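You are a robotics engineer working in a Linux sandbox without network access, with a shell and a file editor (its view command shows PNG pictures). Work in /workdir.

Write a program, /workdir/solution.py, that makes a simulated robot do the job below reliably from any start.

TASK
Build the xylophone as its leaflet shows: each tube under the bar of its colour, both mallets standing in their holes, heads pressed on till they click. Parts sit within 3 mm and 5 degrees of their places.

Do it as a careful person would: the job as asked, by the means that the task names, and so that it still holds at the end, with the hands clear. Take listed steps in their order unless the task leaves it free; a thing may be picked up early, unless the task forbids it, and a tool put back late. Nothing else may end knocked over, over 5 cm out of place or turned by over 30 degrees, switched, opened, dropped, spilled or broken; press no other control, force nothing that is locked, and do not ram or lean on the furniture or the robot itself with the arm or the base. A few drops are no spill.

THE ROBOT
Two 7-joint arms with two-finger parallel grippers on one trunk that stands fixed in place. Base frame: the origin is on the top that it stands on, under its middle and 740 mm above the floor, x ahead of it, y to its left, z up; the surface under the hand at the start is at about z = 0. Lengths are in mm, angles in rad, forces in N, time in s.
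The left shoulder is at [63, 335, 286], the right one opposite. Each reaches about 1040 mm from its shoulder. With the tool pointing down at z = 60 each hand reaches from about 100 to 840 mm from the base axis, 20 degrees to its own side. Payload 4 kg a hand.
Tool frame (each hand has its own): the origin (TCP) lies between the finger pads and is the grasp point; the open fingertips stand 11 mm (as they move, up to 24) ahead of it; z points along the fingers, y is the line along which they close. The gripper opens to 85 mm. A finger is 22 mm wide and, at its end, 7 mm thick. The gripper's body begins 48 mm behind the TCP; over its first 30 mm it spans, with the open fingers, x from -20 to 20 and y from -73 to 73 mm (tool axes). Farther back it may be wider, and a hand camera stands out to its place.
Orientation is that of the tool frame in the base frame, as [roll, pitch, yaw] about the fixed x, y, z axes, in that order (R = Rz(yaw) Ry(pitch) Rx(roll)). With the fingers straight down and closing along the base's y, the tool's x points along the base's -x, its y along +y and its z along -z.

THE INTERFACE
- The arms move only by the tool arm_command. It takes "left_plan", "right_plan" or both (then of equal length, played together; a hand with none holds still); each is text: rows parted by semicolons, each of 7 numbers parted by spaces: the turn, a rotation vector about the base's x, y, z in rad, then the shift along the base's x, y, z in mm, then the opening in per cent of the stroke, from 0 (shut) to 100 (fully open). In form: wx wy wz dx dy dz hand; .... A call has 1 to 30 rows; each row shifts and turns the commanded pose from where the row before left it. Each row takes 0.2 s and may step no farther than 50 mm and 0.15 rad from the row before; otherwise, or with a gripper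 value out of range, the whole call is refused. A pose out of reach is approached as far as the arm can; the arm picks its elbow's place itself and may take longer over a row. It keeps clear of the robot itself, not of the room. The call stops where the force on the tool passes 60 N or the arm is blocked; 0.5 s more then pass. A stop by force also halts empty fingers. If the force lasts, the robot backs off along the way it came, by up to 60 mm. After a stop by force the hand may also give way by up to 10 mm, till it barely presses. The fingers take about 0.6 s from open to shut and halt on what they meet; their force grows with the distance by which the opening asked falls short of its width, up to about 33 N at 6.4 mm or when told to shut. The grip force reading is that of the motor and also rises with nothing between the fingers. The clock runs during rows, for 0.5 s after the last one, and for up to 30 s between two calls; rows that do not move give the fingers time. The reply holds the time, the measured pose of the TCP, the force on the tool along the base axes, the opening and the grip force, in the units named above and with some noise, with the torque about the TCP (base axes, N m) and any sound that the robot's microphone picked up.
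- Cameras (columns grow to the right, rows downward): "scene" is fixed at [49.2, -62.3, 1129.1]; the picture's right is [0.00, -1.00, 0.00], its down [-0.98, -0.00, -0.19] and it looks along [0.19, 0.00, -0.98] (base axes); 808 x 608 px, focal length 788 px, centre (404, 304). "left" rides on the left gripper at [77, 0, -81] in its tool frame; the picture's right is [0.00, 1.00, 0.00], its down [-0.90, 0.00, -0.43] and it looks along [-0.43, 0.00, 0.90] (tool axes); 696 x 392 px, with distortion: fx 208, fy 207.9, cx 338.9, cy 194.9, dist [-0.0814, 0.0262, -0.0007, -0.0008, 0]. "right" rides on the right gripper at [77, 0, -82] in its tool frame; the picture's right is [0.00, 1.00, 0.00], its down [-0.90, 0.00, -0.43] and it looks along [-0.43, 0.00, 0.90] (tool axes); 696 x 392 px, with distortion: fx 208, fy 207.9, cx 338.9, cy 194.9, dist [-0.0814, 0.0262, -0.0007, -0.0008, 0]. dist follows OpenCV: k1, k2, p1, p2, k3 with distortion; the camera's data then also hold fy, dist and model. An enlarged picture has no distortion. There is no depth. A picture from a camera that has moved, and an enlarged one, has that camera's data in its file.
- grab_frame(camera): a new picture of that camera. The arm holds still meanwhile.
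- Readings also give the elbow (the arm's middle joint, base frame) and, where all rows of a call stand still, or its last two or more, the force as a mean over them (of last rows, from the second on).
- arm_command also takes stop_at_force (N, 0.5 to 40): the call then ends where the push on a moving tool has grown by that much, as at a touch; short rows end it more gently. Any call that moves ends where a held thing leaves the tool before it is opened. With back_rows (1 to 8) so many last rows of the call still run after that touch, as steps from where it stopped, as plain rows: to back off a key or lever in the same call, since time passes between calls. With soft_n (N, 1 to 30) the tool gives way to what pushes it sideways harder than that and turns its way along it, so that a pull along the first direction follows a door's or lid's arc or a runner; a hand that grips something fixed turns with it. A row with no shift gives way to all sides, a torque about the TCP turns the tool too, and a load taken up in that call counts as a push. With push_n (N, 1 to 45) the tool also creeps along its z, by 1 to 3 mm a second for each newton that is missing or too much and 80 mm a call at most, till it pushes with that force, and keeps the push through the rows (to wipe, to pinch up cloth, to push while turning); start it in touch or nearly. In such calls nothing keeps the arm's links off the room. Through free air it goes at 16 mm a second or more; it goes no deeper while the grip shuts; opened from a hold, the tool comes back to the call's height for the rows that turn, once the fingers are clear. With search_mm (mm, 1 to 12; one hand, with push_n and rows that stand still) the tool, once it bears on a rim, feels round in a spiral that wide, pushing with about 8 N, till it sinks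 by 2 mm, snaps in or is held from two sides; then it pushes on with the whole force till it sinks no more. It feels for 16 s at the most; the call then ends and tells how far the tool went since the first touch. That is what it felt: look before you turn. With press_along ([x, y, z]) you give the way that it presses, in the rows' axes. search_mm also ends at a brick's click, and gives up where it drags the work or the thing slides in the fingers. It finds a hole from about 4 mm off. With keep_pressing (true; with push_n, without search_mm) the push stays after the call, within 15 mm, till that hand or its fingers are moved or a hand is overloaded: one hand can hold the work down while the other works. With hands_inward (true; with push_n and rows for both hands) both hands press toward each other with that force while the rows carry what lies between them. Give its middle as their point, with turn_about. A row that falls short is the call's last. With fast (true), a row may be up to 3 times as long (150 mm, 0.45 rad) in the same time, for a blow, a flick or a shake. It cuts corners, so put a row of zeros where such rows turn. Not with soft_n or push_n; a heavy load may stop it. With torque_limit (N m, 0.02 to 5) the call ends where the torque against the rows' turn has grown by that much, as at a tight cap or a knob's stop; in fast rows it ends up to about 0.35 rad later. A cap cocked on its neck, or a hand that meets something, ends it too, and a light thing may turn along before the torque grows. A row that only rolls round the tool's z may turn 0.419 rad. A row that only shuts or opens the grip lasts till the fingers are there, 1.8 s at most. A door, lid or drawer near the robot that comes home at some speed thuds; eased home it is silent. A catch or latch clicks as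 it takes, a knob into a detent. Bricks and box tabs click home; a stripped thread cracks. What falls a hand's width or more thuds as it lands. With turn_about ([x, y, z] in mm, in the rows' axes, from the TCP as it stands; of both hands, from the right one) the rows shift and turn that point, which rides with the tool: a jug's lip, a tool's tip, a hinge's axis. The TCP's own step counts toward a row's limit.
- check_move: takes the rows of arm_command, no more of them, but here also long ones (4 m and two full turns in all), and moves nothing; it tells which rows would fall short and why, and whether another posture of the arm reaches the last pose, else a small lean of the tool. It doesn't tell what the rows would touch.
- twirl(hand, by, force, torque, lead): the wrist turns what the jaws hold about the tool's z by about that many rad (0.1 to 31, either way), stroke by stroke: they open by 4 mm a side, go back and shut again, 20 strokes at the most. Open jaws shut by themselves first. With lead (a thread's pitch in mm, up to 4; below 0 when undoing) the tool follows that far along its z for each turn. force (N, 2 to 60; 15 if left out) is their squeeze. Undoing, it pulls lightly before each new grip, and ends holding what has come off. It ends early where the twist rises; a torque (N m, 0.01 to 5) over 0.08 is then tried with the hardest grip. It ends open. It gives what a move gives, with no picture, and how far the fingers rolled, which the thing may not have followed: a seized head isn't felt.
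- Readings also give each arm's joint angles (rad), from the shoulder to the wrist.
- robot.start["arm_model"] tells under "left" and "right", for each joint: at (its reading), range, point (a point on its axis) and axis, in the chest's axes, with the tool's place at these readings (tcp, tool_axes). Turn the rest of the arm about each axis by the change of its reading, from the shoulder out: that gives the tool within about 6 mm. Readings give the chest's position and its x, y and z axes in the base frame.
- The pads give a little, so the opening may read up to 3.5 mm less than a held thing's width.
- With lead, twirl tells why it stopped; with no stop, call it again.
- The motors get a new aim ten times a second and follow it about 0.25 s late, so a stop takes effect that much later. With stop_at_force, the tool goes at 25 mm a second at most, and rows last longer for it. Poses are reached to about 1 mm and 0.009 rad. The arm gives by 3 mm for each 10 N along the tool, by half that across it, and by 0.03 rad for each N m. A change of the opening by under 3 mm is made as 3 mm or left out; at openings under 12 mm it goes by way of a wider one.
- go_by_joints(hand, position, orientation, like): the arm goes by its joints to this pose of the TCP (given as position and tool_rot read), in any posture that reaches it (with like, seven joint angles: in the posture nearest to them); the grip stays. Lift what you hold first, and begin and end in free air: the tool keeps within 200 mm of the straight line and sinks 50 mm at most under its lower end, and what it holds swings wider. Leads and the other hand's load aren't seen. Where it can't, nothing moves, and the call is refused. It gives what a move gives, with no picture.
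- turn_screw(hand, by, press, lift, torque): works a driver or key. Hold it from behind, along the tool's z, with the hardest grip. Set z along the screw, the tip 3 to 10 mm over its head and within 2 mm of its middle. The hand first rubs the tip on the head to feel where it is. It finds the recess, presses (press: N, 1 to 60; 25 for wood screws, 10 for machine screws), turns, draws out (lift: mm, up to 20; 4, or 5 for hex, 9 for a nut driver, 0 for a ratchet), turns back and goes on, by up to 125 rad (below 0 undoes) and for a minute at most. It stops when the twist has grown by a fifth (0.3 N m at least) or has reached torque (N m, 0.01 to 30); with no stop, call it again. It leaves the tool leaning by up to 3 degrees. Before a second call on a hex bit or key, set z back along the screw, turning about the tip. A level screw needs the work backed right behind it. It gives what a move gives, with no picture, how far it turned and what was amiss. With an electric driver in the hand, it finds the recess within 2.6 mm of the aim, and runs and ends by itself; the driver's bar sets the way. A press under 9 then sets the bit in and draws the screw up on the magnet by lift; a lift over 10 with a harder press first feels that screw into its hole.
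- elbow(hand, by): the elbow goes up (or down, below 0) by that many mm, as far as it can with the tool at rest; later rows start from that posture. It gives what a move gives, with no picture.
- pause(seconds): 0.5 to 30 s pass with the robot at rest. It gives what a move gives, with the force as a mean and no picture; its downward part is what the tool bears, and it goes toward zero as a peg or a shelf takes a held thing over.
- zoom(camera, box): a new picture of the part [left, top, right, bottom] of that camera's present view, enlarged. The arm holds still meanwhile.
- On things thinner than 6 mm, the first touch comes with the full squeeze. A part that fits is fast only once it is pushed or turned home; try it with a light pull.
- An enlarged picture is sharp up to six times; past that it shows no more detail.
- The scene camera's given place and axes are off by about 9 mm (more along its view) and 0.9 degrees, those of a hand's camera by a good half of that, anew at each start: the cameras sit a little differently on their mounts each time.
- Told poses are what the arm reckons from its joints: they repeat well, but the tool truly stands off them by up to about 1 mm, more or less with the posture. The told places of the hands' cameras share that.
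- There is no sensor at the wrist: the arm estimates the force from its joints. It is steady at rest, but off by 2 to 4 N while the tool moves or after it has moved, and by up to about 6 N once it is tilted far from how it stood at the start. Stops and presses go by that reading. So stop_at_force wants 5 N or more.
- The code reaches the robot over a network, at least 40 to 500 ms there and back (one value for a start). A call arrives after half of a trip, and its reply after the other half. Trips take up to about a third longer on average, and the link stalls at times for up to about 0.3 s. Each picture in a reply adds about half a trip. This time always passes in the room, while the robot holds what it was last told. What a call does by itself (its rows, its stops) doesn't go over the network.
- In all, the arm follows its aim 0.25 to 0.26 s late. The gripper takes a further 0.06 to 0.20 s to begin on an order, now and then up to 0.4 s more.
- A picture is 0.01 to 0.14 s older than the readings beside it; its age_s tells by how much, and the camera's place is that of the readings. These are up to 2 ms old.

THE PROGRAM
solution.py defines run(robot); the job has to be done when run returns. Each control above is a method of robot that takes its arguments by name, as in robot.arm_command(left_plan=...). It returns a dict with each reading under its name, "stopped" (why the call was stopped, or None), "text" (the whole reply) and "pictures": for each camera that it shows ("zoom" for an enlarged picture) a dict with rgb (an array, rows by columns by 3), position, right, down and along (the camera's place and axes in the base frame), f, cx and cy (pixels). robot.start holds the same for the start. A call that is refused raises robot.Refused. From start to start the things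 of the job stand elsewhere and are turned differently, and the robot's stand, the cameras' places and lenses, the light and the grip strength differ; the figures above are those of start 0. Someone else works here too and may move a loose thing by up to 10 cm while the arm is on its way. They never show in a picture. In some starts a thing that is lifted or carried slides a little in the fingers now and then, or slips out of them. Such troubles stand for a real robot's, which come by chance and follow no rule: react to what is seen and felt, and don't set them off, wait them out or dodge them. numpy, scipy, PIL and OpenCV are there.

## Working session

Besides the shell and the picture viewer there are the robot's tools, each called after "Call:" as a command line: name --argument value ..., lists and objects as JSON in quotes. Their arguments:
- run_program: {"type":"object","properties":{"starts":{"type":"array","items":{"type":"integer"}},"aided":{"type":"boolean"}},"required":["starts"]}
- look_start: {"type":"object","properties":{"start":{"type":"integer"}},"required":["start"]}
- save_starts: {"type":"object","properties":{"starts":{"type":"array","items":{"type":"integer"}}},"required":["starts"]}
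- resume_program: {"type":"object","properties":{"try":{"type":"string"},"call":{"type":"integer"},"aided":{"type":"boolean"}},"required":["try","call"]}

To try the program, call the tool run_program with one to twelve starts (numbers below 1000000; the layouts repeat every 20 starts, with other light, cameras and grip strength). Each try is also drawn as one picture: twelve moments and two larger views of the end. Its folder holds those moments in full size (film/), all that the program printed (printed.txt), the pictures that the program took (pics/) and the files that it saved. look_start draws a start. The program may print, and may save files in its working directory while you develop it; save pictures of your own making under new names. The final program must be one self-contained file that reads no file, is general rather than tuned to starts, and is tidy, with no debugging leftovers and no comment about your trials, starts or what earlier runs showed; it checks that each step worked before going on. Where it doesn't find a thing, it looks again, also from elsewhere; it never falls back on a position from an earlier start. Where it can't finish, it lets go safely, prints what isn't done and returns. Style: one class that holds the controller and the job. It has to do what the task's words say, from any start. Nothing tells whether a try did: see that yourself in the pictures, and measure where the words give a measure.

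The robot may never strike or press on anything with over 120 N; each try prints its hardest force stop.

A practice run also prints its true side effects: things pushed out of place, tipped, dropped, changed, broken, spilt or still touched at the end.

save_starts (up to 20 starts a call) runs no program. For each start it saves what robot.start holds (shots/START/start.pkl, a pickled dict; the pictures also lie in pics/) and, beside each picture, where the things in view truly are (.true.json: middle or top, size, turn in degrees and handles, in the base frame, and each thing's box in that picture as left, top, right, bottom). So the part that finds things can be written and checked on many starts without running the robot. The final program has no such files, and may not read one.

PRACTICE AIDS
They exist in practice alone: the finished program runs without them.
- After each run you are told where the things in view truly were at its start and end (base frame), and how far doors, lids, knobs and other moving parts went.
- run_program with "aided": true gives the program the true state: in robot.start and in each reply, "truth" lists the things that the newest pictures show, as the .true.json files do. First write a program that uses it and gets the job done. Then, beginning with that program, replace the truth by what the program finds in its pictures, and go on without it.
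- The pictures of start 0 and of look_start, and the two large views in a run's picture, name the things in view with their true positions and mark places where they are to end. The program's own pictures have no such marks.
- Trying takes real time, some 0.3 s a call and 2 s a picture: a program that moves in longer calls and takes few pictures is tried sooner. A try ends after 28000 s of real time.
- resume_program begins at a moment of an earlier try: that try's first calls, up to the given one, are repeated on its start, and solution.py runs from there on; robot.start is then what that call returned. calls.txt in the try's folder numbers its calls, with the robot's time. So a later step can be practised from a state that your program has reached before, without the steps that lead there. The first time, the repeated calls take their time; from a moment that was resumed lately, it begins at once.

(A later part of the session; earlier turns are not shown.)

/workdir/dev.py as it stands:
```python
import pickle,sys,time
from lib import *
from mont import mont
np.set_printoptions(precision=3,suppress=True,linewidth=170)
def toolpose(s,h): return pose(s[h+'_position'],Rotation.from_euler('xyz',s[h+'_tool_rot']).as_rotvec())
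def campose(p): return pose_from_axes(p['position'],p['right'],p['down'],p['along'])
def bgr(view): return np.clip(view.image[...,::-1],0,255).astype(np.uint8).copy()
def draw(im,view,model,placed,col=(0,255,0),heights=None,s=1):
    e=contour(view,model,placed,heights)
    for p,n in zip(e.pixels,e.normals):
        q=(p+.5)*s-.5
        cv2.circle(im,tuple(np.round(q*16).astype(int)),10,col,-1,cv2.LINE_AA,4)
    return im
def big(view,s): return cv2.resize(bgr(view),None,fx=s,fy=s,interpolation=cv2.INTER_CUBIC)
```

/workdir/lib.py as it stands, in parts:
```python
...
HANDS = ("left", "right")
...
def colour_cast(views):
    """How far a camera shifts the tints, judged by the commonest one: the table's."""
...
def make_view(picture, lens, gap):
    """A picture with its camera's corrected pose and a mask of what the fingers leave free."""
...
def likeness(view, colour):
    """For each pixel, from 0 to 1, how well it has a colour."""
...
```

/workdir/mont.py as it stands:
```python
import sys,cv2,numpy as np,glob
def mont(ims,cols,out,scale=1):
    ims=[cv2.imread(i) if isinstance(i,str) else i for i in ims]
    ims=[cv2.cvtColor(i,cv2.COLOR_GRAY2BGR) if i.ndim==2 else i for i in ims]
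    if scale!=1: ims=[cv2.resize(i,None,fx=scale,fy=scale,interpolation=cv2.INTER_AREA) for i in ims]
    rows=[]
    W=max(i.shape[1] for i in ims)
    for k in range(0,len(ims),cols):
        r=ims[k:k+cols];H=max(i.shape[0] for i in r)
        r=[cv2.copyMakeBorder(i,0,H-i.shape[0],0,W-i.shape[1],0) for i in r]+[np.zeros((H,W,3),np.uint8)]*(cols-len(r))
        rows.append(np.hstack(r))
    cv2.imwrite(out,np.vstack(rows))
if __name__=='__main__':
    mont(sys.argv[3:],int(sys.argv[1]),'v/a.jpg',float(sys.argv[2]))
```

Call:
run_program --starts '[100,101,102,103,104,105,106,107,108,109]' --aided true

```text
start 100: the program ran to its end; ended at 44 s after 21 calls; force stops 0; side effects: none; picture: runs/009_start100/film.png
truly, at the start (base frame, mm): red resonator tube middle [317.0, -357.0, 37.0], turned -146.0 degrees; red-dot bar middle [351.0, 202.0, 6.0], turned -90.0 degrees; orange resonator tube middle [182.0, -164.0, 33.0], turned 13.0 degrees; orange-dot bar middle [404.0, 72.0, 6.0], turned -80.0 degrees; yellow resonator tube middle [278.0, -203.0, 29.0], turned 1.0 degrees; yellow-dot bar middle [501.0, 320.0, 6.0], turned -74.0 degrees; green resonator tube middle [205.0, -76.0, 24.0], turned -167.0 degrees; green-dot bar middle [342.0, 150.0, 6.0], turned -95.0 degrees; blue resonator tube middle [480.0, -178.0, 21.0], turned 116.0 degrees; blue-dot bar middle [398.0, 249.0, 6.0], turned -89.0 degrees; mallet stick middle [371.0, -416.0, 19.0], turned -93.0 degrees; mallet stick middle [368.0, -464.0, 19.0], turned -94.0 degrees; mallet head middle [413.0, -296.0, 12.0], turned -75.0 degrees; mallet head middle [488.0, -480.0, 12.0], turned -35.0 degrees; xylophone leaflet middle [615.0, -120.0, 133.0], turned -91.0 degrees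; stick rest middle [370.0, -440.0, 10.0], turned -94.0 degrees
truly, at the end (base frame, mm): red resonator tube middle [317.0, -357.0, 37.0], turned -146.0 degrees; red-dot bar middle [351.0, 202.0, 6.0], turned -90.0 degrees; orange resonator tube middle [182.0, -164.0, 33.0], turned 13.0 degrees; orange-dot bar middle [404.0, 72.0, 6.0], turned -80.0 degrees; yellow resonator tube middle [278.0, -203.0, 29.0], turned 1.0 degrees; yellow-dot bar middle [501.0, 320.0, 6.0], turned -74.0 degrees; green resonator tube middle [205.0, -76.0, 24.0], turned -167.0 degrees; green-dot bar middle [342.0, 150.0, 6.0], turned -95.0 degrees; blue resonator tube middle [480.0, -178.0, 21.0], turned 116.0 degrees; blue-dot bar middle [398.0, 249.0, 6.0], turned -89.0 degrees; mallet stick middle [371.0, -416.0, 19.0], turned -93.0 degrees; mallet stick middle [368.0, -464.0, 19.0], turned -94.0 degrees; mallet head middle [413.0, -296.0, 12.0], turned -75.0 degrees; mallet head middle [488.0, -480.0, 12.0], turned -35.0 degrees; xylophone frame middle [378.0, -110.0, 57.0], turned -90.0 degrees; stick rest middle [370.0, -440.0, 10.0], turned -94.0 degrees
truly, parts that move: brown pizza-style box left front ear turns from 90 (shut) to 0 (open) degrees: -0 at the start, -0 to -0 on the way, -0 at the end; brown pizza-style box right front ear turns from 90 (shut) to 0 (open) degrees: -0 at the start, -0 to -0 on the way, -0 at the end; brown pizza-style box inner wall turns from 90 (shut) to 0 (open) degrees: -0 at the start, -0 to -0 on the way, -0 at the end
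travel left [0.003 0.007 0.001 0.    0.    0.   ] [ 0.8   0.15  0.    1.47  0.19  1.35 -0.83] [0.161, 0.215, -0.815, 1.456, 0.377, 1.386, -0.991] None
travel left [ 0.    -0.002  0.002 -0.2   -0.6    0.1  ] [ 0.68  0.28  0.    1.29 -0.13  1.74 -0.69] [0.129, 0.389, -0.862, 1.264, 0.12, 1.738, -0.956] None
44.1 46.43708658218384

start 101: the program ran to its end; ended at 46 s after 21 calls; force stops 0; side effects: none; picture: runs/009_start101/film.png
truly, at the start (base frame, mm): red resonator tube middle [463.0, -208.0, 37.0], turned -100.0 degrees; red-dot bar middle [214.0, 34.0, 6.0], turned 0.0 degrees; orange resonator tube middle [207.0, -371.0, 33.0], turned -45.0 degrees; orange-dot bar middle [392.0, 172.0, 6.0], turned -87.0 degrees; yellow resonator tube middle [495.0, -140.0, 29.0], turned -11.0 degrees; yellow-dot bar middle [403.0, 396.0, 6.0], turned -68.0 degrees; green resonator tube middle [364.0, -233.0, 24.0], turned -124.0 degrees; green-dot bar middle [384.0, 228.0, 6.0], turned -90.0 degrees; blue resonator tube middle [188.0, -255.0, 21.0], turned -62.0 degrees; blue-dot bar middle [425.0, 297.0, 6.0], turned -70.0 degrees; mallet stick middle [429.0, -338.0, 19.0], turned -121.0 degrees; mallet stick middle [404.0, -380.0, 19.0], turned -121.0 degrees; mallet head middle [486.0, -78.0, 12.0], turned -133.0 degrees; mallet head middle [301.0, -184.0, 12.0], turned -170.0 degrees; stick rest middle [416.0, -359.0, 10.0], turned -121.0 degrees; xylophone frame middle [378.0, -10.0, 57.0], turned -90.0 degrees
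truly, at the end (base frame, mm): red resonator tube middle [463.0, -208.0, 37.0], turned -100.0 degrees; red-dot bar middle [214.0, 34.0, 6.0], turned 0.0 degrees; orange resonator tube middle [207.0, -371.0, 33.0], turned -45.0 degrees; orange-dot bar middle [392.0, 172.0, 6.0], turned -87.0 degrees; yellow resonator tube middle [495.0, -140.0, 29.0], turned -11.0 degrees; yellow-dot bar middle [403.0, 396.0, 6.0], turned -68.0 degrees; green resonator tube middle [364.0, -233.0, 24.0], turned -124.0 degrees; green-dot bar middle [384.0, 228.0, 6.0], turned -90.0 degrees; blue resonator tube middle [188.0, -255.0, 21.0], turned -62.0 degrees; blue-dot bar middle [425.0, 297.0, 6.0], turned -70.0 degrees; mallet stick middle [429.0, -338.0, 19.0], turned -121.0 degrees; mallet stick middle [404.0, -380.0, 19.0], turned -121.0 degrees; mallet head middle [486.0, -78.0, 12.0], turned -133.0 degrees; mallet head middle [301.0, -184.0, 12.0], turned -170.0 degrees; yellow plug middle [223.0, 624.0, 6.0], turned 148.0 degrees; stick rest middle [416.0, -359.0, 10.0], turned -121.0 degrees
truly, parts that move: brown pizza-style box right front ear turns from 90 (shut) to 0 (open) degrees: -0 at the start, -0 to -0 on the way, -0 at the end; brown pizza-style box right side turns from 90 (shut) to 0 (open) degrees: 0 at the start, 0 to 0 on the way, 0 at the end; brown pizza-style box left front ear turns from 90 (shut) to 0 (open) degrees: -0 at the start, -0 to -0 on the way, -0 at the end; brown pizza-style box front wall turns from 90 (shut) to 0 (open) degrees: -0 at the start, -0 to -0 on the way, -0 at the end
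travel left [-0.006  0.     0.    -0.2    1.1   -0.5  ] [ 0.8   0.14  0.    1.47  0.19  1.35 -0.83] [0.173, 0.229, -0.815, 1.44, 0.389, 1.405, -1.002] None
travel left [ 0.002  0.003 -0.003 -0.6   -1.1    0.1  ] [ 0.68  0.28  0.    1.29 -0.13  1.74 -0.69] [0.143, 0.375, -0.827, 1.271, 0.106, 1.731, -0.942] None
travel right [ 0.002  0.001  0.002  0.7   -0.7    0.9  ] [ 0.18 -0.12  0.    1.74  0.05  1.27 -0.19] [-0.815, -0.162, -0.815, 1.719, -0.12, 1.271, 0.01] None
travel right [-0.008  0.005 -0.002 -0.3    0.6   -0.5  ] [ 0.14  0.06  0.    1.56 -0.03  1.74 -0.15] [-0.696, 0.122, -0.942, 1.534, 0.04, 1.731, -0.248] None
45.5 45.04500675201416

start 102: the program ran to its end; ended at 54 s after 21 calls; force stops 0; side effects: none; picture: runs/009_start102/film.png
truly, at the start (base frame, mm): red resonator tube middle [211.0, -265.0, 37.0], turned -58.0 degrees; red-dot bar middle [337.0, 284.0, 6.0], turned -81.0 degrees; orange resonator tube middle [240.0, -34.0, 33.0], turned 11.0 degrees; orange-dot bar middle [151.0, 26.0, 6.0], turned 156.0 degrees; yellow resonator tube middle [318.0, -236.0, 29.0], turned 141.0 degrees; yellow-dot bar middle [439.0, 428.0, 6.0], turned -99.0 degrees; green resonator tube middle [422.0, -221.0, 24.0], turned 175.0 degrees; green-dot bar middle [381.0, 205.0, 6.0], turned 96.0 degrees; blue resonator tube middle [477.0, 109.0, 21.0], turned -98.0 degrees; blue-dot bar middle [540.0, 280.0, 6.0], turned 100.0 degrees; mallet stick middle [346.0, -334.0, 19.0], turned -58.0 degrees; mallet stick middle [371.0, -376.0, 19.0], turned -59.0 degrees; mallet head middle [213.0, -112.0, 12.0], turned -29.0 degrees; mallet head middle [277.0, 101.0, 12.0], turned 4.0 degrees; stick rest middle [359.0, -355.0, 10.0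], turned -58.0 degrees; xylophone leaflet middle [631.0, -18.0, 133.0], turned -90.0 degrees
truly, at the end (base frame, mm): red resonator tube middle [211.0, -265.0, 37.0], turned -58.0 degrees; red-dot bar middle [337.0, 284.0, 6.0], turned -81.0 degrees; orange resonator tube middle [240.0, -34.0, 33.0], turned 11.0 degrees; orange-dot bar middle [151.0, 26.0, 6.0], turned 156.0 degrees; yellow resonator tube middle [318.0, -236.0, 29.0], turned 141.0 degrees; yellow-dot bar middle [439.0, 428.0, 6.0], turned -99.0 degrees; green resonator tube middle [422.0, -221.0, 24.0], turned 175.0 degrees; green-dot bar middle [381.0, 205.0, 6.0], turned 96.0 degrees; blue resonator tube middle [477.0, 109.0, 21.0], turned -98.0 degrees; blue-dot bar middle [540.0, 280.0, 6.0], turned 100.0 degrees; mallet stick middle [346.0, -334.0, 19.0], turned -58.0 degrees; mallet stick middle [371.0, -376.0, 19.0], turned -59.0 degrees; mallet head middle [213.0, -112.0, 12.0], turned -29.0 degrees; mallet head middle [277.0, 101.0, 12.0], turned 4.0 degrees; stick rest middle [359.0, -355.0, 10.0], turned -58.0 degrees; yellow plug middle [223.0, 624.0, 6.0], turned 148.0 degrees
truly, parts that move: brown pizza-style box right front ear turns from 90 (shut) to 0 (open) degrees: -0 at the start, -0 to -0 on the way, -0 at the end; brown pizza-style box right side turns from 90 (shut) to 0 (open) degrees: 0 at the start, 0 to 0 on the way, 0 at the end; brown pizza-style box left front ear turns from 90 (shut) to 0 (open) degrees: -0 at the start, -0 to -0 on the way, -0 at the end; brown pizza-style box front wall turns from 90 (shut) to 0 (open) degrees: -0 at the start, -0 to -0 on the way, -0 at the end
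travel left [ 0.002  0.     0.005 -0.5   -0.6    0.3  ] [ 0.8   0.14  0.    1.47  0.19  1.35 -0.83] [0.162, 0.218, -0.808, 1.45, 0.372, 1.389, -0.981] None
travel left [-0.004  0.007 -0.001 -0.1    0.4   -0.8  ] [ 0.68  0.28  0.    1.29 -0.13  1.74 -0.69] [0.157, 0.375, -0.819, 1.265, 0.108, 1.735, -0.946] None
travel right [ 0.002  0.    -0.005  0.9   -0.7    0.3  ] [ 0.19 -0.12  0.    1.74  0.05  1.27 -0.19] [-0.667, -0.143, -0.707, 1.719, -0.084, 1.269, -0.028] None
52.8 52.61441445350647

start 103: the program ran to its end; ended at 47 s after 21 calls; force stops 0; side effects: none; picture: runs/009_start103/film.png
truly, at the start (base frame, mm): red resonator tube middle [149.0, -619.0, 37.0], turned -51.0 degrees; red-dot bar middle [305.0, -104.0, 6.0], turned -94.0 degrees; orange resonator tube middle [219.0, -479.0, 33.0], turned -8.0 degrees; orange-dot bar middle [262.0, -227.0, 6.0], turned -99.0 degrees; yellow resonator tube middle [297.0, -644.0, 29.0], turned -96.0 degrees; yellow-dot bar middle [370.0, 31.0, 6.0], turned 86.0 degrees; green resonator tube middle [198.0, -298.0, 24.0], turned -127.0 degrees; green-dot bar middle [348.0, -167.0, 6.0], turned -91.0 degrees; blue resonator tube middle [247.0, -645.0, 21.0], turned 78.0 degrees; blue-dot bar middle [362.0, -39.0, 6.0], turned -84.0 degrees; mallet stick middle [463.0, -754.0, 19.0], turned -106.0 degrees; mallet stick middle [450.0, -801.0, 19.0], turned -106.0 degrees; mallet head middle [350.0, -742.0, 12.0], turned 97.0 degrees; mallet head middle [213.0, -593.0, 12.0], turned -57.0 degrees; blue patch lead middle [432.0, 129.0, 3.0]; xylophone leaflet middle [551.0, -387.0, 133.0], turned -90.0 degrees
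truly, at the end (base frame, mm): red resonator tube middle [149.0, -619.0, 37.0], turned -51.0 degrees; red-dot bar middle [305.0, -104.0, 6.0], turned -94.0 degrees; orange resonator tube middle [219.0, -479.0, 33.0], turned -8.0 degrees; orange-dot bar middle [262.0, -227.0, 6.0], turned -99.0 degrees; yellow resonator tube middle [297.0, -644.0, 29.0], turned -96.0 degrees; yellow-dot bar middle [370.0, 31.0, 6.0], turned 86.0 degrees; green resonator tube middle [198.0, -298.0, 24.0], turned -127.0 degrees; green-dot bar middle [348.0, -167.0, 6.0], turned -91.0 degrees; blue resonator tube middle [247.0, -645.0, 21.0], turned 78.0 degrees; blue-dot bar middle [362.0, -39.0, 6.0], turned -84.0 degrees; mallet stick middle [463.0, -754.0, 19.0], turned -106.0 degrees; mallet stick middle [450.0, -801.0, 19.0], turned -106.0 degrees; mallet head middle [350.0, -742.0, 12.0], turned 97.0 degrees; mallet head middle [213.0, -593.0, 12.0], turned -57.0 degrees; xylophone frame middle [328.0, -410.0, 57.0], turned -90.0 degrees; xylophone leaflet middle [551.0, -387.0, 133.0], turned -90.0 degrees
travel left [ 0.001 -0.002  0.    -0.2    0.8   -0.2  ] [ 0.8   0.15  0.    1.47  0.19  1.35 -0.83] [0.138, 0.232, -0.855, 1.443, 0.394, 1.403, -1.005] None
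travel left [ 2.0e-03  1.2e-02  1.0e-03 -6.0e-01 -1.4e+00 -8.0e-01] [ 0.68  0.28  0.    1.29 -0.13  1.74 -0.69] [0.122, 0.379, -0.867, 1.272, 0.124, 1.728, -0.955] None
travel right [ 0.002  0.001  0.002  0.6   -0.9    0.8  ] [ 0.18 -0.12  0.    1.74  0.05  1.27 -0.19] [-0.663, -0.143, -0.707, 1.721, -0.08, 1.267, -0.04] None
46.5 47.588356256484985

start 104: the program ran to its end; ended at 46 s after 21 calls; force stops 0; side effects: none; picture: runs/009_start104/film.png
truly, at the start (base frame, mm): red resonator tube middle [432.0, -223.0, 37.0], turned 6.0 degrees; red-dot bar middle [357.0, 345.0, 6.0], turned -93.0 degrees; orange resonator tube middle [358.0, -235.0, 33.0], turned 99.0 degrees; orange-dot bar middle [82.0, 120.0, 6.0], turned 112.0 degrees; yellow resonator tube middle [223.0, 101.0, 29.0], turned 71.0 degrees; yellow-dot bar middle [478.0, 469.0, 6.0], turned -84.0 degrees; green resonator tube middle [368.0, -154.0, 24.0], turned -15.0 degrees; green-dot bar middle [255.0, 239.0, 6.0], turned 116.0 degrees; blue resonator tube middle [129.0, 20.0, 21.0], turned -148.0 degrees; blue-dot bar middle [267.0, 432.0, 6.0], turned -64.0 degrees; mallet stick middle [411.0, -297.0, 19.0], turned -96.0 degrees; mallet stick middle [406.0, -345.0, 19.0], turned -96.0 degrees; mallet head middle [186.0, -115.0, 12.0], turned -112.0 degrees; mallet head middle [236.0, -147.0, 12.0], turned -107.0 degrees; xylophone leaflet middle [570.0, 52.0, 133.0], turned -89.0 degrees; xylophone frame middle [328.0, 40.0, 57.0], turned -90.0 degrees
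truly, at the end (base frame, mm): red resonator tube middle [432.0, -223.0, 37.0], turned 6.0 degrees; red-dot bar middle [357.0, 345.0, 6.0], turned -93.0 degrees; orange resonator tube middle [358.0, -235.0, 33.0], turned 99.0 degrees; orange-dot bar middle [82.0, 120.0, 6.0], turned 112.0 degrees; yellow resonator tube middle [223.0, 101.0, 29.0], turned 71.0 degrees; yellow-dot bar middle [478.0, 469.0, 6.0], turned -84.0 degrees; green resonator tube middle [368.0, -154.0, 24.0], turned -15.0 degrees; green-dot bar middle [255.0, 239.0, 6.0], turned 116.0 degrees; blue resonator tube middle [129.0, 20.0, 21.0], turned -148.0 degrees; blue-dot bar middle [267.0, 432.0, 6.0], turned -64.0 degrees; mallet stick middle [411.0, -297.0, 19.0], turned -96.0 degrees; mallet stick middle [406.0, -345.0, 19.0], turned -96.0 degrees; mallet head middle [186.0, -115.0, 12.0], turned -112.0 degrees; mallet head middle [236.0, -147.0, 12.0], turned -107.0 degrees; stick rest middle [409.0, -321.0, 10.0], turned -96.0 degrees; yellow plug middle [173.0, 674.0, 6.0], turned 148.0 degrees
truly, parts that move: brown pizza-style box right side turns from 90 (shut) to 0 (open) degrees: 0 at the start, 0 to 0 on the way, 0 at the end; brown pizza-style box left side turns from 90 (shut) to 0 (open) degrees: 0 at the start, 0 to 0 on the way, 0 at the end
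travel left [-0.002  0.002  0.003  0.3   -0.1    0.8  ] [ 0.8   0.14  0.    1.47  0.19  1.35 -0.83] [0.127, 0.232, -0.869, 1.45, 0.4, 1.4, -1.007] None
travel left [ 0.004  0.     0.002 -0.8    0.2   -0.7  ] [ 0.68  0.28  0.    1.29 -0.13  1.74 -0.69] [0.12, 0.393, -0.878, 1.262, 0.127, 1.738, -0.962] None
45.4 46.10128736495972

start 105: the program ran to its end; ended at 47 s after 21 calls; force stops 0; side effects: none; picture: runs/009_start105/film.png
truly, at the start (base frame, mm): red resonator tube middle [371.0, -429.0, 37.0], turned 104.0 degrees; red-dot bar middle [365.0, 277.0, 6.0], turned -96.0 degrees; orange resonator tube middle [488.0, -29.0, 33.0], turned 65.0 degrees; orange-dot bar middle [221.0, -55.0, 6.0], turned -163.0 degrees; yellow resonator tube middle [552.0, -192.0, 29.0], turned 12.0 degrees; yellow-dot bar middle [428.0, 406.0, 6.0], turned -83.0 degrees; green resonator tube middle [139.0, -172.0, 24.0], turned -146.0 degrees; green-dot bar middle [310.0, 204.0, 6.0], turned -100.0 degrees; blue resonator tube middle [418.0, -229.0, 21.0], turned -104.0 degrees; blue-dot bar middle [417.0, 338.0, 6.0], turned -96.0 degrees; mallet stick middle [408.0, -326.0, 19.0], turned -90.0 degrees; mallet stick middle [408.0, -374.0, 19.0], turned -90.0 degrees; mallet head middle [356.0, -218.0, 12.0], turned 37.0 degrees; mallet head middle [254.0, -195.0, 12.0], turned -9.0 degrees; stick rest middle [408.0, -350.0, 10.0], turned -90.0 degrees; xylophone leaflet middle [625.0, 60.0, 133.0], turned -90.0 degrees
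truly, at the end (base frame, mm): red resonator tube middle [371.0, -429.0, 37.0], turned 104.0 degrees; red-dot bar middle [365.0, 277.0, 6.0], turned -96.0 degrees; orange resonator tube middle [488.0, -29.0, 33.0], turned 65.0 degrees; orange-dot bar middle [221.0, -55.0, 6.0], turned -163.0 degrees; yellow resonator tube middle [552.0, -192.0, 29.0], turned 12.0 degrees; yellow-dot bar middle [428.0, 406.0, 6.0], turned -83.0 degrees; green resonator tube middle [139.0, -172.0, 24.0], turned -146.0 degrees; green-dot bar middle [310.0, 204.0, 6.0], turned -100.0 degrees; blue resonator tube middle [418.0, -229.0, 21.0], turned -104.0 degrees; blue-dot bar middle [417.0, 338.0, 6.0], turned -96.0 degrees; mallet stick middle [408.0, -326.0, 19.0], turned -90.0 degrees; mallet stick middle [408.0, -374.0, 19.0], turned -90.0 degrees; mallet head middle [356.0, -218.0, 12.0], turned 37.0 degrees; mallet head middle [254.0, -195.0, 12.0], turned -9.0 degrees; stick rest middle [408.0, -350.0, 10.0], turned -90.0 degrees; yellow plug middle [223.0, 624.0, 6.0], turned 148.0 degrees
truly, parts that move: brown pizza-style box right front ear turns from 90 (shut) to 0 (open) degrees: -0 at the start, -0 to -0 on the way, -0 at the end; brown pizza-style box right side turns from 90 (shut) to 0 (open) degrees: 0 at the start, 0 to 0 on the way, 0 at the end; brown pizza-style box left front ear turns from 90 (shut) to 0 (open) degrees: -0 at the start, -0 to -0 on the way, -0 at the end; brown pizza-style box front wall turns from 90 (shut) to 0 (open) degrees: -0 at the start, -0 to -0 on the way, -0 at the end
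travel left [ 0.005  0.007  0.003  0.4   -1.2   -1.   ] [ 0.68  0.28  0.    1.29 -0.13  1.74 -0.69] [0.154, 0.365, -0.803, 1.272, 0.094, 1.728, -0.925] None
travel right [ 0.005 -0.004 -0.002  0.9    0.     0.3  ] [ 0.18 -0.12  0.    1.74  0.05  1.27 -0.19] [-0.665, -0.14, -0.709, 1.717, -0.077, 1.272, -0.037] None
46.5 44.73428797721863

start 106: the program ran to its end; ended at 43 s after 21 calls; force stops 0; side effects: none; picture: runs/009_start106/film.png
truly, at the start (base frame, mm): red resonator tube middle [372.0, -349.0, 37.0], turned 121.0 degrees; red-dot bar middle [410.0, 192.0, 6.0], turned -92.0 degrees; orange resonator tube middle [407.0, -296.0, 33.0], turned 99.0 degrees; orange-dot bar middle [411.0, 83.0, 6.0], turned -89.0 degrees; yellow resonator tube middle [272.0, -74.0, 29.0], turned 39.0 degrees; yellow-dot bar middle [406.0, 304.0, 6.0], turned -87.0 degrees; green resonator tube middle [207.0, -166.0, 24.0], turned 46.0 degrees; green-dot bar middle [367.0, 137.0, 6.0], turned -86.0 degrees; blue resonator tube middle [487.0, 6.0, 21.0], turned -142.0 degrees; blue-dot bar middle [379.0, 249.0, 6.0], turned -85.0 degrees; mallet stick middle [433.0, -431.0, 19.0], turned -83.0 degrees; mallet stick middle [439.0, -479.0, 19.0], turned -83.0 degrees; mallet head middle [538.0, -366.0, 12.0], turned 46.0 degrees; mallet head middle [324.0, -508.0, 12.0], turned -94.0 degrees; xylophone frame middle [378.0, -110.0, 57.0], turned -90.0 degrees; stick rest middle [436.0, -455.0, 10.0], turned -83.0 degrees
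truly, at the end (base frame, mm): red resonator tube middle [372.0, -349.0, 37.0], turned 121.0 degrees; red-dot bar middle [410.0, 192.0, 6.0], turned -92.0 degrees; orange resonator tube middle [407.0, -296.0, 33.0], turned 99.0 degrees; orange-dot bar middle [411.0, 83.0, 6.0], turned -89.0 degrees; yellow resonator tube middle [272.0, -74.0, 29.0], turned 39.0 degrees; yellow-dot bar middle [406.0, 304.0, 6.0], turned -87.0 degrees; green resonator tube middle [207.0, -166.0, 24.0], turned 46.0 degrees; green-dot bar middle [367.0, 137.0, 6.0], turned -86.0 degrees; blue resonator tube middle [487.0, 6.0, 21.0], turned -142.0 degrees; blue-dot bar middle [379.0, 249.0, 6.0], turned -85.0 degrees; mallet stick middle [433.0, -431.0, 19.0], turned -83.0 degrees; mallet stick middle [439.0, -479.0, 19.0], turned -83.0 degrees; mallet head middle [538.0, -366.0, 12.0], turned 46.0 degrees; mallet head middle [324.0, -508.0, 12.0], turned -94.0 degrees; xylophone frame middle [378.0, -110.0, 57.0], turned -90.0 degrees; yellow plug middle [223.0, 524.0, 6.0], turned 148.0 degrees
truly, parts that move: brown pizza-style box right front ear turns from 90 (shut) to 0 (open) degrees: -0 at the start, -0 to -0 on the way, -0 at the end; brown pizza-style box inner wall turns from 90 (shut) to 0 (open) degrees: -0 at the start, -0 to -0 on the way, -0 at the end; brown pizza-style box left front ear turns from 90 (shut) to 0 (open) degrees: -0 at the start, -0 to -0 on the way, -0 at the end
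travel left [-0.003  0.003 -0.003  0.     0.9   -0.6  ] [ 0.8   0.15  0.    1.47  0.19  1.35 -0.83] [0.086, 0.251, -0.946, 1.443, 0.433, 1.415, -1.042] None
travel left [ 0.003  0.003  0.001 -0.3   -0.3   -0.6  ] [ 0.68  0.28  0.    1.29 -0.13  1.74 -0.69] [0.066, 0.421, -0.99, 1.264, 0.173, 1.742, -1.011] None
travel right [-0.003 -0.004  0.002  0.6   -0.1   -0.4  ] [ 0.18 -0.12  0.    1.74  0.05  1.27 -0.19] [-0.674, -0.14, -0.71, 1.714, -0.086, 1.276, -0.033] None
travel right [-0.     0.     0.002  0.    -0.5    0.   ] [ 0.14  0.06  0.    1.56 -0.03  1.74 -0.15] [-0.572, 0.108, -0.803, 1.536, 0.028, 1.737, -0.236] None
43.0 45.343019008636475

start 107: the program ran to its end; ended at 51 s after 21 calls; force stops 0; side effects: none; picture: runs/009_start107/film.png
truly, at the start (base frame, mm): red resonator tube middle [376.0, -258.0, 37.0], turned -170.0 degrees; red-dot bar middle [438.0, 239.0, 6.0], turned -90.0 degrees; orange resonator tube middle [193.0, -420.0, 33.0], turned -157.0 degrees; orange-dot bar middle [151.0, -65.0, 6.0], turned 127.0 degrees; yellow resonator tube middle [142.0, -205.0, 29.0], turned 12.0 degrees; yellow-dot bar middle [450.0, 364.0, 6.0], turned -92.0 degrees; green resonator tube middle [300.0, -272.0, 24.0], turned 161.0 degrees; green-dot bar middle [258.0, 127.0, 6.0], turned -73.0 degrees; blue resonator tube middle [576.0, -337.0, 21.0], turned 102.0 degrees; blue-dot bar middle [237.0, 261.0, 6.0], turned -90.0 degrees; mallet stick middle [339.0, -373.0, 19.0], turned -76.0 degrees; mallet stick middle [350.0, -420.0, 19.0], turned -77.0 degrees; mallet head middle [212.0, -192.0, 12.0], turned 59.0 degrees; mallet head middle [221.0, -291.0, 12.0], turned -43.0 degrees; xylophone leaflet middle [535.0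, -77.0, 133.0], turned -84.0 degrees; stick rest middle [344.0, -396.0, 10.0], turned -76.0 degrees
truly, at the end (base frame, mm): red resonator tube middle [376.0, -258.0, 37.0], turned -170.0 degrees; red-dot bar middle [438.0, 239.0, 6.0], turned -90.0 degrees; orange resonator tube middle [193.0, -420.0, 33.0], turned -157.0 degrees; orange-dot bar middle [151.0, -65.0, 6.0], turned 127.0 degrees; yellow resonator tube middle [142.0, -205.0, 29.0], turned 12.0 degrees; yellow-dot bar middle [450.0, 364.0, 6.0], turned -92.0 degrees; green resonator tube middle [300.0, -272.0, 24.0], turned 161.0 degrees; green-dot bar middle [258.0, 127.0, 6.0], turned -73.0 degrees; blue resonator tube middle [576.0, -337.0, 21.0], turned 102.0 degrees; blue-dot bar middle [237.0, 261.0, 6.0], turned -90.0 degrees; mallet stick middle [339.0, -373.0, 19.0], turned -76.0 degrees; mallet stick middle [350.0, -420.0, 19.0], turned -77.0 degrees; mallet head middle [212.0, -192.0, 12.0], turned 59.0 degrees; mallet head middle [221.0, -291.0, 12.0], turned -43.0 degrees; yellow plug middle [173.0, 574.0, 6.0], turned 148.0 degrees; xylophone frame middle [328.0, -60.0, 57.0], turned -90.0 degrees
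truly, parts that move: brown pizza-style box front wall turns from 90 (shut) to 0 (open) degrees: -0 at the start, -0 to -0 on the way, -0 at the end; brown pizza-style box left front ear turns from 90 (shut) to 0 (open) degrees: -0 at the start, -0 to -0 on the way, -0 at the end
travel left [ 0.001  0.005 -0.001  0.    -0.6   -0.5  ] [ 0.68  0.28  0.    1.29 -0.13  1.74 -0.69] [0.159, 0.37, -0.806, 1.269, 0.101, 1.731, -0.937] None
travel right [ 1.0e-03 -2.0e-03  2.0e-03  1.0e+00  1.0e-01  1.1e+00] [ 0.18 -0.12  0.    1.74  0.05  1.27 -0.19] [-0.66, -0.141, -0.7, 1.721, -0.08, 1.269, -0.037] None
50.2 45.93833780288696

start 108: the program ran to its end; ended at 42 s after 21 calls; force stops 0; side effects: none; picture: runs/009_start108/film.png
truly, at the start (base frame, mm): red resonator tube middle [200.0, -675.0, 37.0], turned -89.0 degrees; red-dot bar middle [384.0, -7.0, 6.0], turned -88.0 degrees; orange resonator tube middle [392.0, -512.0, 33.0], turned 80.0 degrees; orange-dot bar middle [219.0, -128.0, 6.0], turned 98.0 degrees; yellow resonator tube middle [267.0, -499.0, 29.0], turned -160.0 degrees; yellow-dot bar middle [357.0, 128.0, 6.0], turned -87.0 degrees; green resonator tube middle [173.0, -266.0, 24.0], turned -142.0 degrees; green-dot bar middle [353.0, -60.0, 6.0], turned -87.0 degrees; blue resonator tube middle [318.0, -715.0, 21.0], turned 59.0 degrees; blue-dot bar middle [349.0, 61.0, 6.0], turned -89.0 degrees; mallet stick middle [357.0, -602.0, 19.0], turned -79.0 degrees; mallet stick middle [366.0, -650.0, 19.0], turned -80.0 degrees; mallet head middle [448.0, -708.0, 12.0], turned -100.0 degrees; mallet head middle [230.0, -599.0, 12.0], turned 44.0 degrees; xylophone leaflet middle [582.0, -310.0, 133.0], turned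 -90.0 degrees; brown pizza-style box inner wall middle [195.0, -841.0, 2.0], turned to -0.0 degrees (shut 90.0, open 0.0)
truly, at the end (base frame, mm): red resonator tube middle [200.0, -675.0, 37.0], turned -89.0 degrees; red-dot bar middle [384.0, -7.0, 6.0], turned -88.0 degrees; orange resonator tube middle [392.0, -512.0, 33.0], turned 80.0 degrees; orange-dot bar middle [219.0, -128.0, 6.0], turned 98.0 degrees; yellow resonator tube middle [267.0, -499.0, 29.0], turned -160.0 degrees; yellow-dot bar middle [357.0, 128.0, 6.0], turned -87.0 degrees; green resonator tube middle [173.0, -266.0, 24.0], turned -142.0 degrees; green-dot bar middle [353.0, -60.0, 6.0], turned -87.0 degrees; blue resonator tube middle [318.0, -715.0, 21.0], turned 59.0 degrees; blue-dot bar middle [349.0, 61.0, 6.0], turned -89.0 degrees; mallet stick middle [357.0, -602.0, 19.0], turned -79.0 degrees; mallet stick middle [366.0, -650.0, 19.0], turned -80.0 degrees; mallet head middle [448.0, -708.0, 12.0], turned -100.0 degrees; mallet head middle [230.0, -599.0, 12.0], turned 44.0 degrees; xylophone frame middle [328.0, -310.0, 57.0], turned -90.0 degrees; xylophone leaflet middle [582.0, -310.0, 133.0], turned -90.0 degrees
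truly, parts that move: brown pizza-style box inner wall turns from 90 (shut) to 0 (open) degrees: -0 at the start, -0 to -0 on the way, -0 at the end
travel right [-0.002  0.002  0.003  0.5   -0.4   -0.4  ] [ 0.18 -0.12  0.    1.74  0.05  1.27 -0.19] [-0.665, -0.143, -0.703, 1.717, -0.086, 1.271, -0.035] None
41.6 42.54537534713745

start 109: the program ran to its end; ended at 45 s after 21 calls; force stops 0; side effects: none; picture: runs/009_start109/film.png
truly, at the start (base frame, mm): red resonator tube middle [603.0, -374.0, 37.0], turned -6.0 degrees; red-dot bar middle [298.0, 192.0, 6.0], turned -84.0 degrees; orange resonator tube middle [165.0, -371.0, 33.0], turned 152.0 degrees; orange-dot bar middle [159.0, -22.0, 6.0], turned 1.0 degrees; yellow resonator tube middle [421.0, -333.0, 29.0], turned -3.0 degrees; yellow-dot bar middle [486.0, 319.0, 6.0], turned -93.0 degrees; green resonator tube middle [241.0, -73.0, 24.0], turned 29.0 degrees; green-dot bar middle [375.0, 85.0, 6.0], turned -109.0 degrees; blue resonator tube middle [267.0, -313.0, 21.0], turned -92.0 degrees; blue-dot bar middle [394.0, 265.0, 6.0], turned -86.0 degrees; mallet stick middle [428.0, -429.0, 19.0], turned -76.0 degrees; mallet stick middle [441.0, -476.0, 19.0], turned -76.0 degrees; mallet head middle [168.0, -245.0, 12.0], turned 31.0 degrees; mallet head middle [331.0, -333.0, 12.0], turned 117.0 degrees; stick rest middle [434.0, -453.0, 10.0], turned -76.0 degrees; xylophone frame middle [378.0, -110.0, 57.0], turned -90.0 degrees
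truly, at the end (base frame, mm): red resonator tube middle [603.0, -374.0, 37.0], turned -6.0 degrees; red-dot bar middle [298.0, 192.0, 6.0], turned -84.0 degrees; orange resonator tube middle [165.0, -371.0, 33.0], turned 152.0 degrees; orange-dot bar middle [159.0, -22.0, 6.0], turned 1.0 degrees; yellow resonator tube middle [421.0, -333.0, 29.0], turned -3.0 degrees; yellow-dot bar middle [486.0, 319.0, 6.0], turned -93.0 degrees; green resonator tube middle [241.0, -73.0, 24.0], turned 29.0 degrees; green-dot bar middle [375.0, 85.0, 6.0], turned -109.0 degrees; blue resonator tube middle [267.0, -313.0, 21.0], turned -92.0 degrees; blue-dot bar middle [394.0, 265.0, 6.0], turned -86.0 degrees; mallet stick middle [428.0, -429.0, 19.0], turned -76.0 degrees; mallet stick middle [441.0, -476.0, 19.0], turned -76.0 degrees; mallet head middle [168.0, -245.0, 12.0], turned 31.0 degrees; mallet head middle [331.0, -333.0, 12.0], turned 117.0 degrees; xylophone frame middle [378.0, -110.0, 57.0], turned -90.0 degrees; yellow plug middle [223.0, 524.0, 6.0], turned 148.0 degrees
truly, parts that move: brown pizza-style box right front ear turns from 90 (shut) to 0 (open) degrees: -0 at the start, -0 to -0 on the way, -0 at the end; brown pizza-style box inner wall turns from 90 (shut) to 0 (open) degrees: -0 at the start, -0 to -0 on the way, -0 at the end; brown pizza-style box left front ear turns from 90 (shut) to 0 (open) degrees: -0 at the start, -0 to -0 on the way, -0 at the end
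travel left [-0.003  0.    -0.003 -0.1   -0.2    0.2  ] [ 0.8   0.15  0.    1.47  0.19  1.35 -0.83] [0.166, 0.222, -0.81, 1.447, 0.379, 1.396, -0.993] None
travel left [ 0.004  0.     0.001  0.3    0.2   -0.2  ] [ 0.68  0.28  0.    1.29 -0.13  1.74 -0.69] [0.147, 0.377, -0.824, 1.269, 0.103, 1.731, -0.939] None
travel right [ 0.003 -0.002  0.001  0.6   -0.2   -0.2  ] [ 0.18 -0.12  0.    1.74  0.05  1.27 -0.19] [-0.661, -0.14, -0.705, 1.716, -0.079, 1.272, -0.038] None
44.6 45.07966637611389
```

```bash
cd /workdir && ls -la --time-style=full-iso runs/009_start10*/shots.pkl | awk '{print $7,$9}' && cat runs/009_start100/calls.txt | cut -c1-150 | head -8 && cat > t2.py <<'EOF'
from dev import *
def load(s,run='009'):
    st,lenses,shots=pickle.load(open(f'runs/{run}_start{s}/shots.pkl','rb'))
    V=[make_view(z,lenses[h],g) for h,t,z,g in shots]
    for h in HANDS: lenses[h].cast=colour_cast([v for v in V if v.lens is lenses[h]])
    return st,lenses,V
PAL=dict(red=(0,0,255),orange=(0,128,255),yellow=(0,255,255),green=(0,200,0),blue=(255,0,0),rosewood=(120,0,120),beech=(90,130,170),black=(0,0,0),white=(255,255,255))
def classes(v):
    L=np.stack([likeness(v,c) for c in PAL]);im=np.array(list(PAL.values()),float)[L.argmax(0)]
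    w=np.clip(L.max(0)*2-.6,0,1)[...,None]
    return (im*w+(1-w)*np.array((150,170,150))).astype(np.uint8)
if __name__=='__main__':
    ims=[]
    for a in sys.argv[1:]:
        s,k=map(int,a.split(':'));st,L,V=load(s);print(L['left'].cast,L['right'].cast,V[0].focal)
        ims+=[bgr(V[k]),classes(V[k])]
    mont(ims,4,'v/a.jpg',.7)
EOF
python t2.py 100:3 100:7 101:2 101:6 102:3 103:4 104:0 105:7 106:6 107:7 108:2 109:6
```

```text
03:17:08.543175428 runs/009_start100/shots.pkl
03:16:41.347176650 runs/009_start101/shots.pkl
03:17:20.730510301 runs/009_start102/shots.pkl
03:17:22.175174816 runs/009_start103/shots.pkl
03:16:41.287176652 runs/009_start104/shots.pkl
03:17:43.359730685 runs/009_start105/shots.pkl
03:17:19.887174919 runs/009_start106/shots.pkl
03:17:55.199173333 runs/009_start107/shots.pkl
03:16:38.863176761 runs/009_start108/shots.pkl
03:16:40.759176676 runs/009_start109/shots.pkl
1 1.6 s arm_command
2 3.2 s arm_command
3 10.8 s go_by_joints
4 19.1 s go_by_joints
5 23.5 s arm_command
6 23.6 s zoom
7 25.3 s arm_command
8 25.4 s zoom
[0.045 0.031] [0.028 0.02 ] 422.5
[0.045 0.031] [0.028 0.02 ] 422.5
[0.035 0.011] [0.06 0.04] 422.5
[0.035 0.011] [0.06 0.04] 422.5
[-0.035 -0.028] [0.003 0.003] 422.5
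[0.002 0.05 ] [0.011 0.05 ] 422.5
[0.01  0.058] [0.021 0.048] 422.5
[0.021 0.029] [0.    0.026] 422.5
[0.062 0.031] [0.069 0.026] 422.5
[0.002 0.008] [0.033 0.018] 422.5
[0.037 0.054] [-0.017  0.02 ] 422.5
[0.002 0.016] [-0.033 -0.029] 422.5
```

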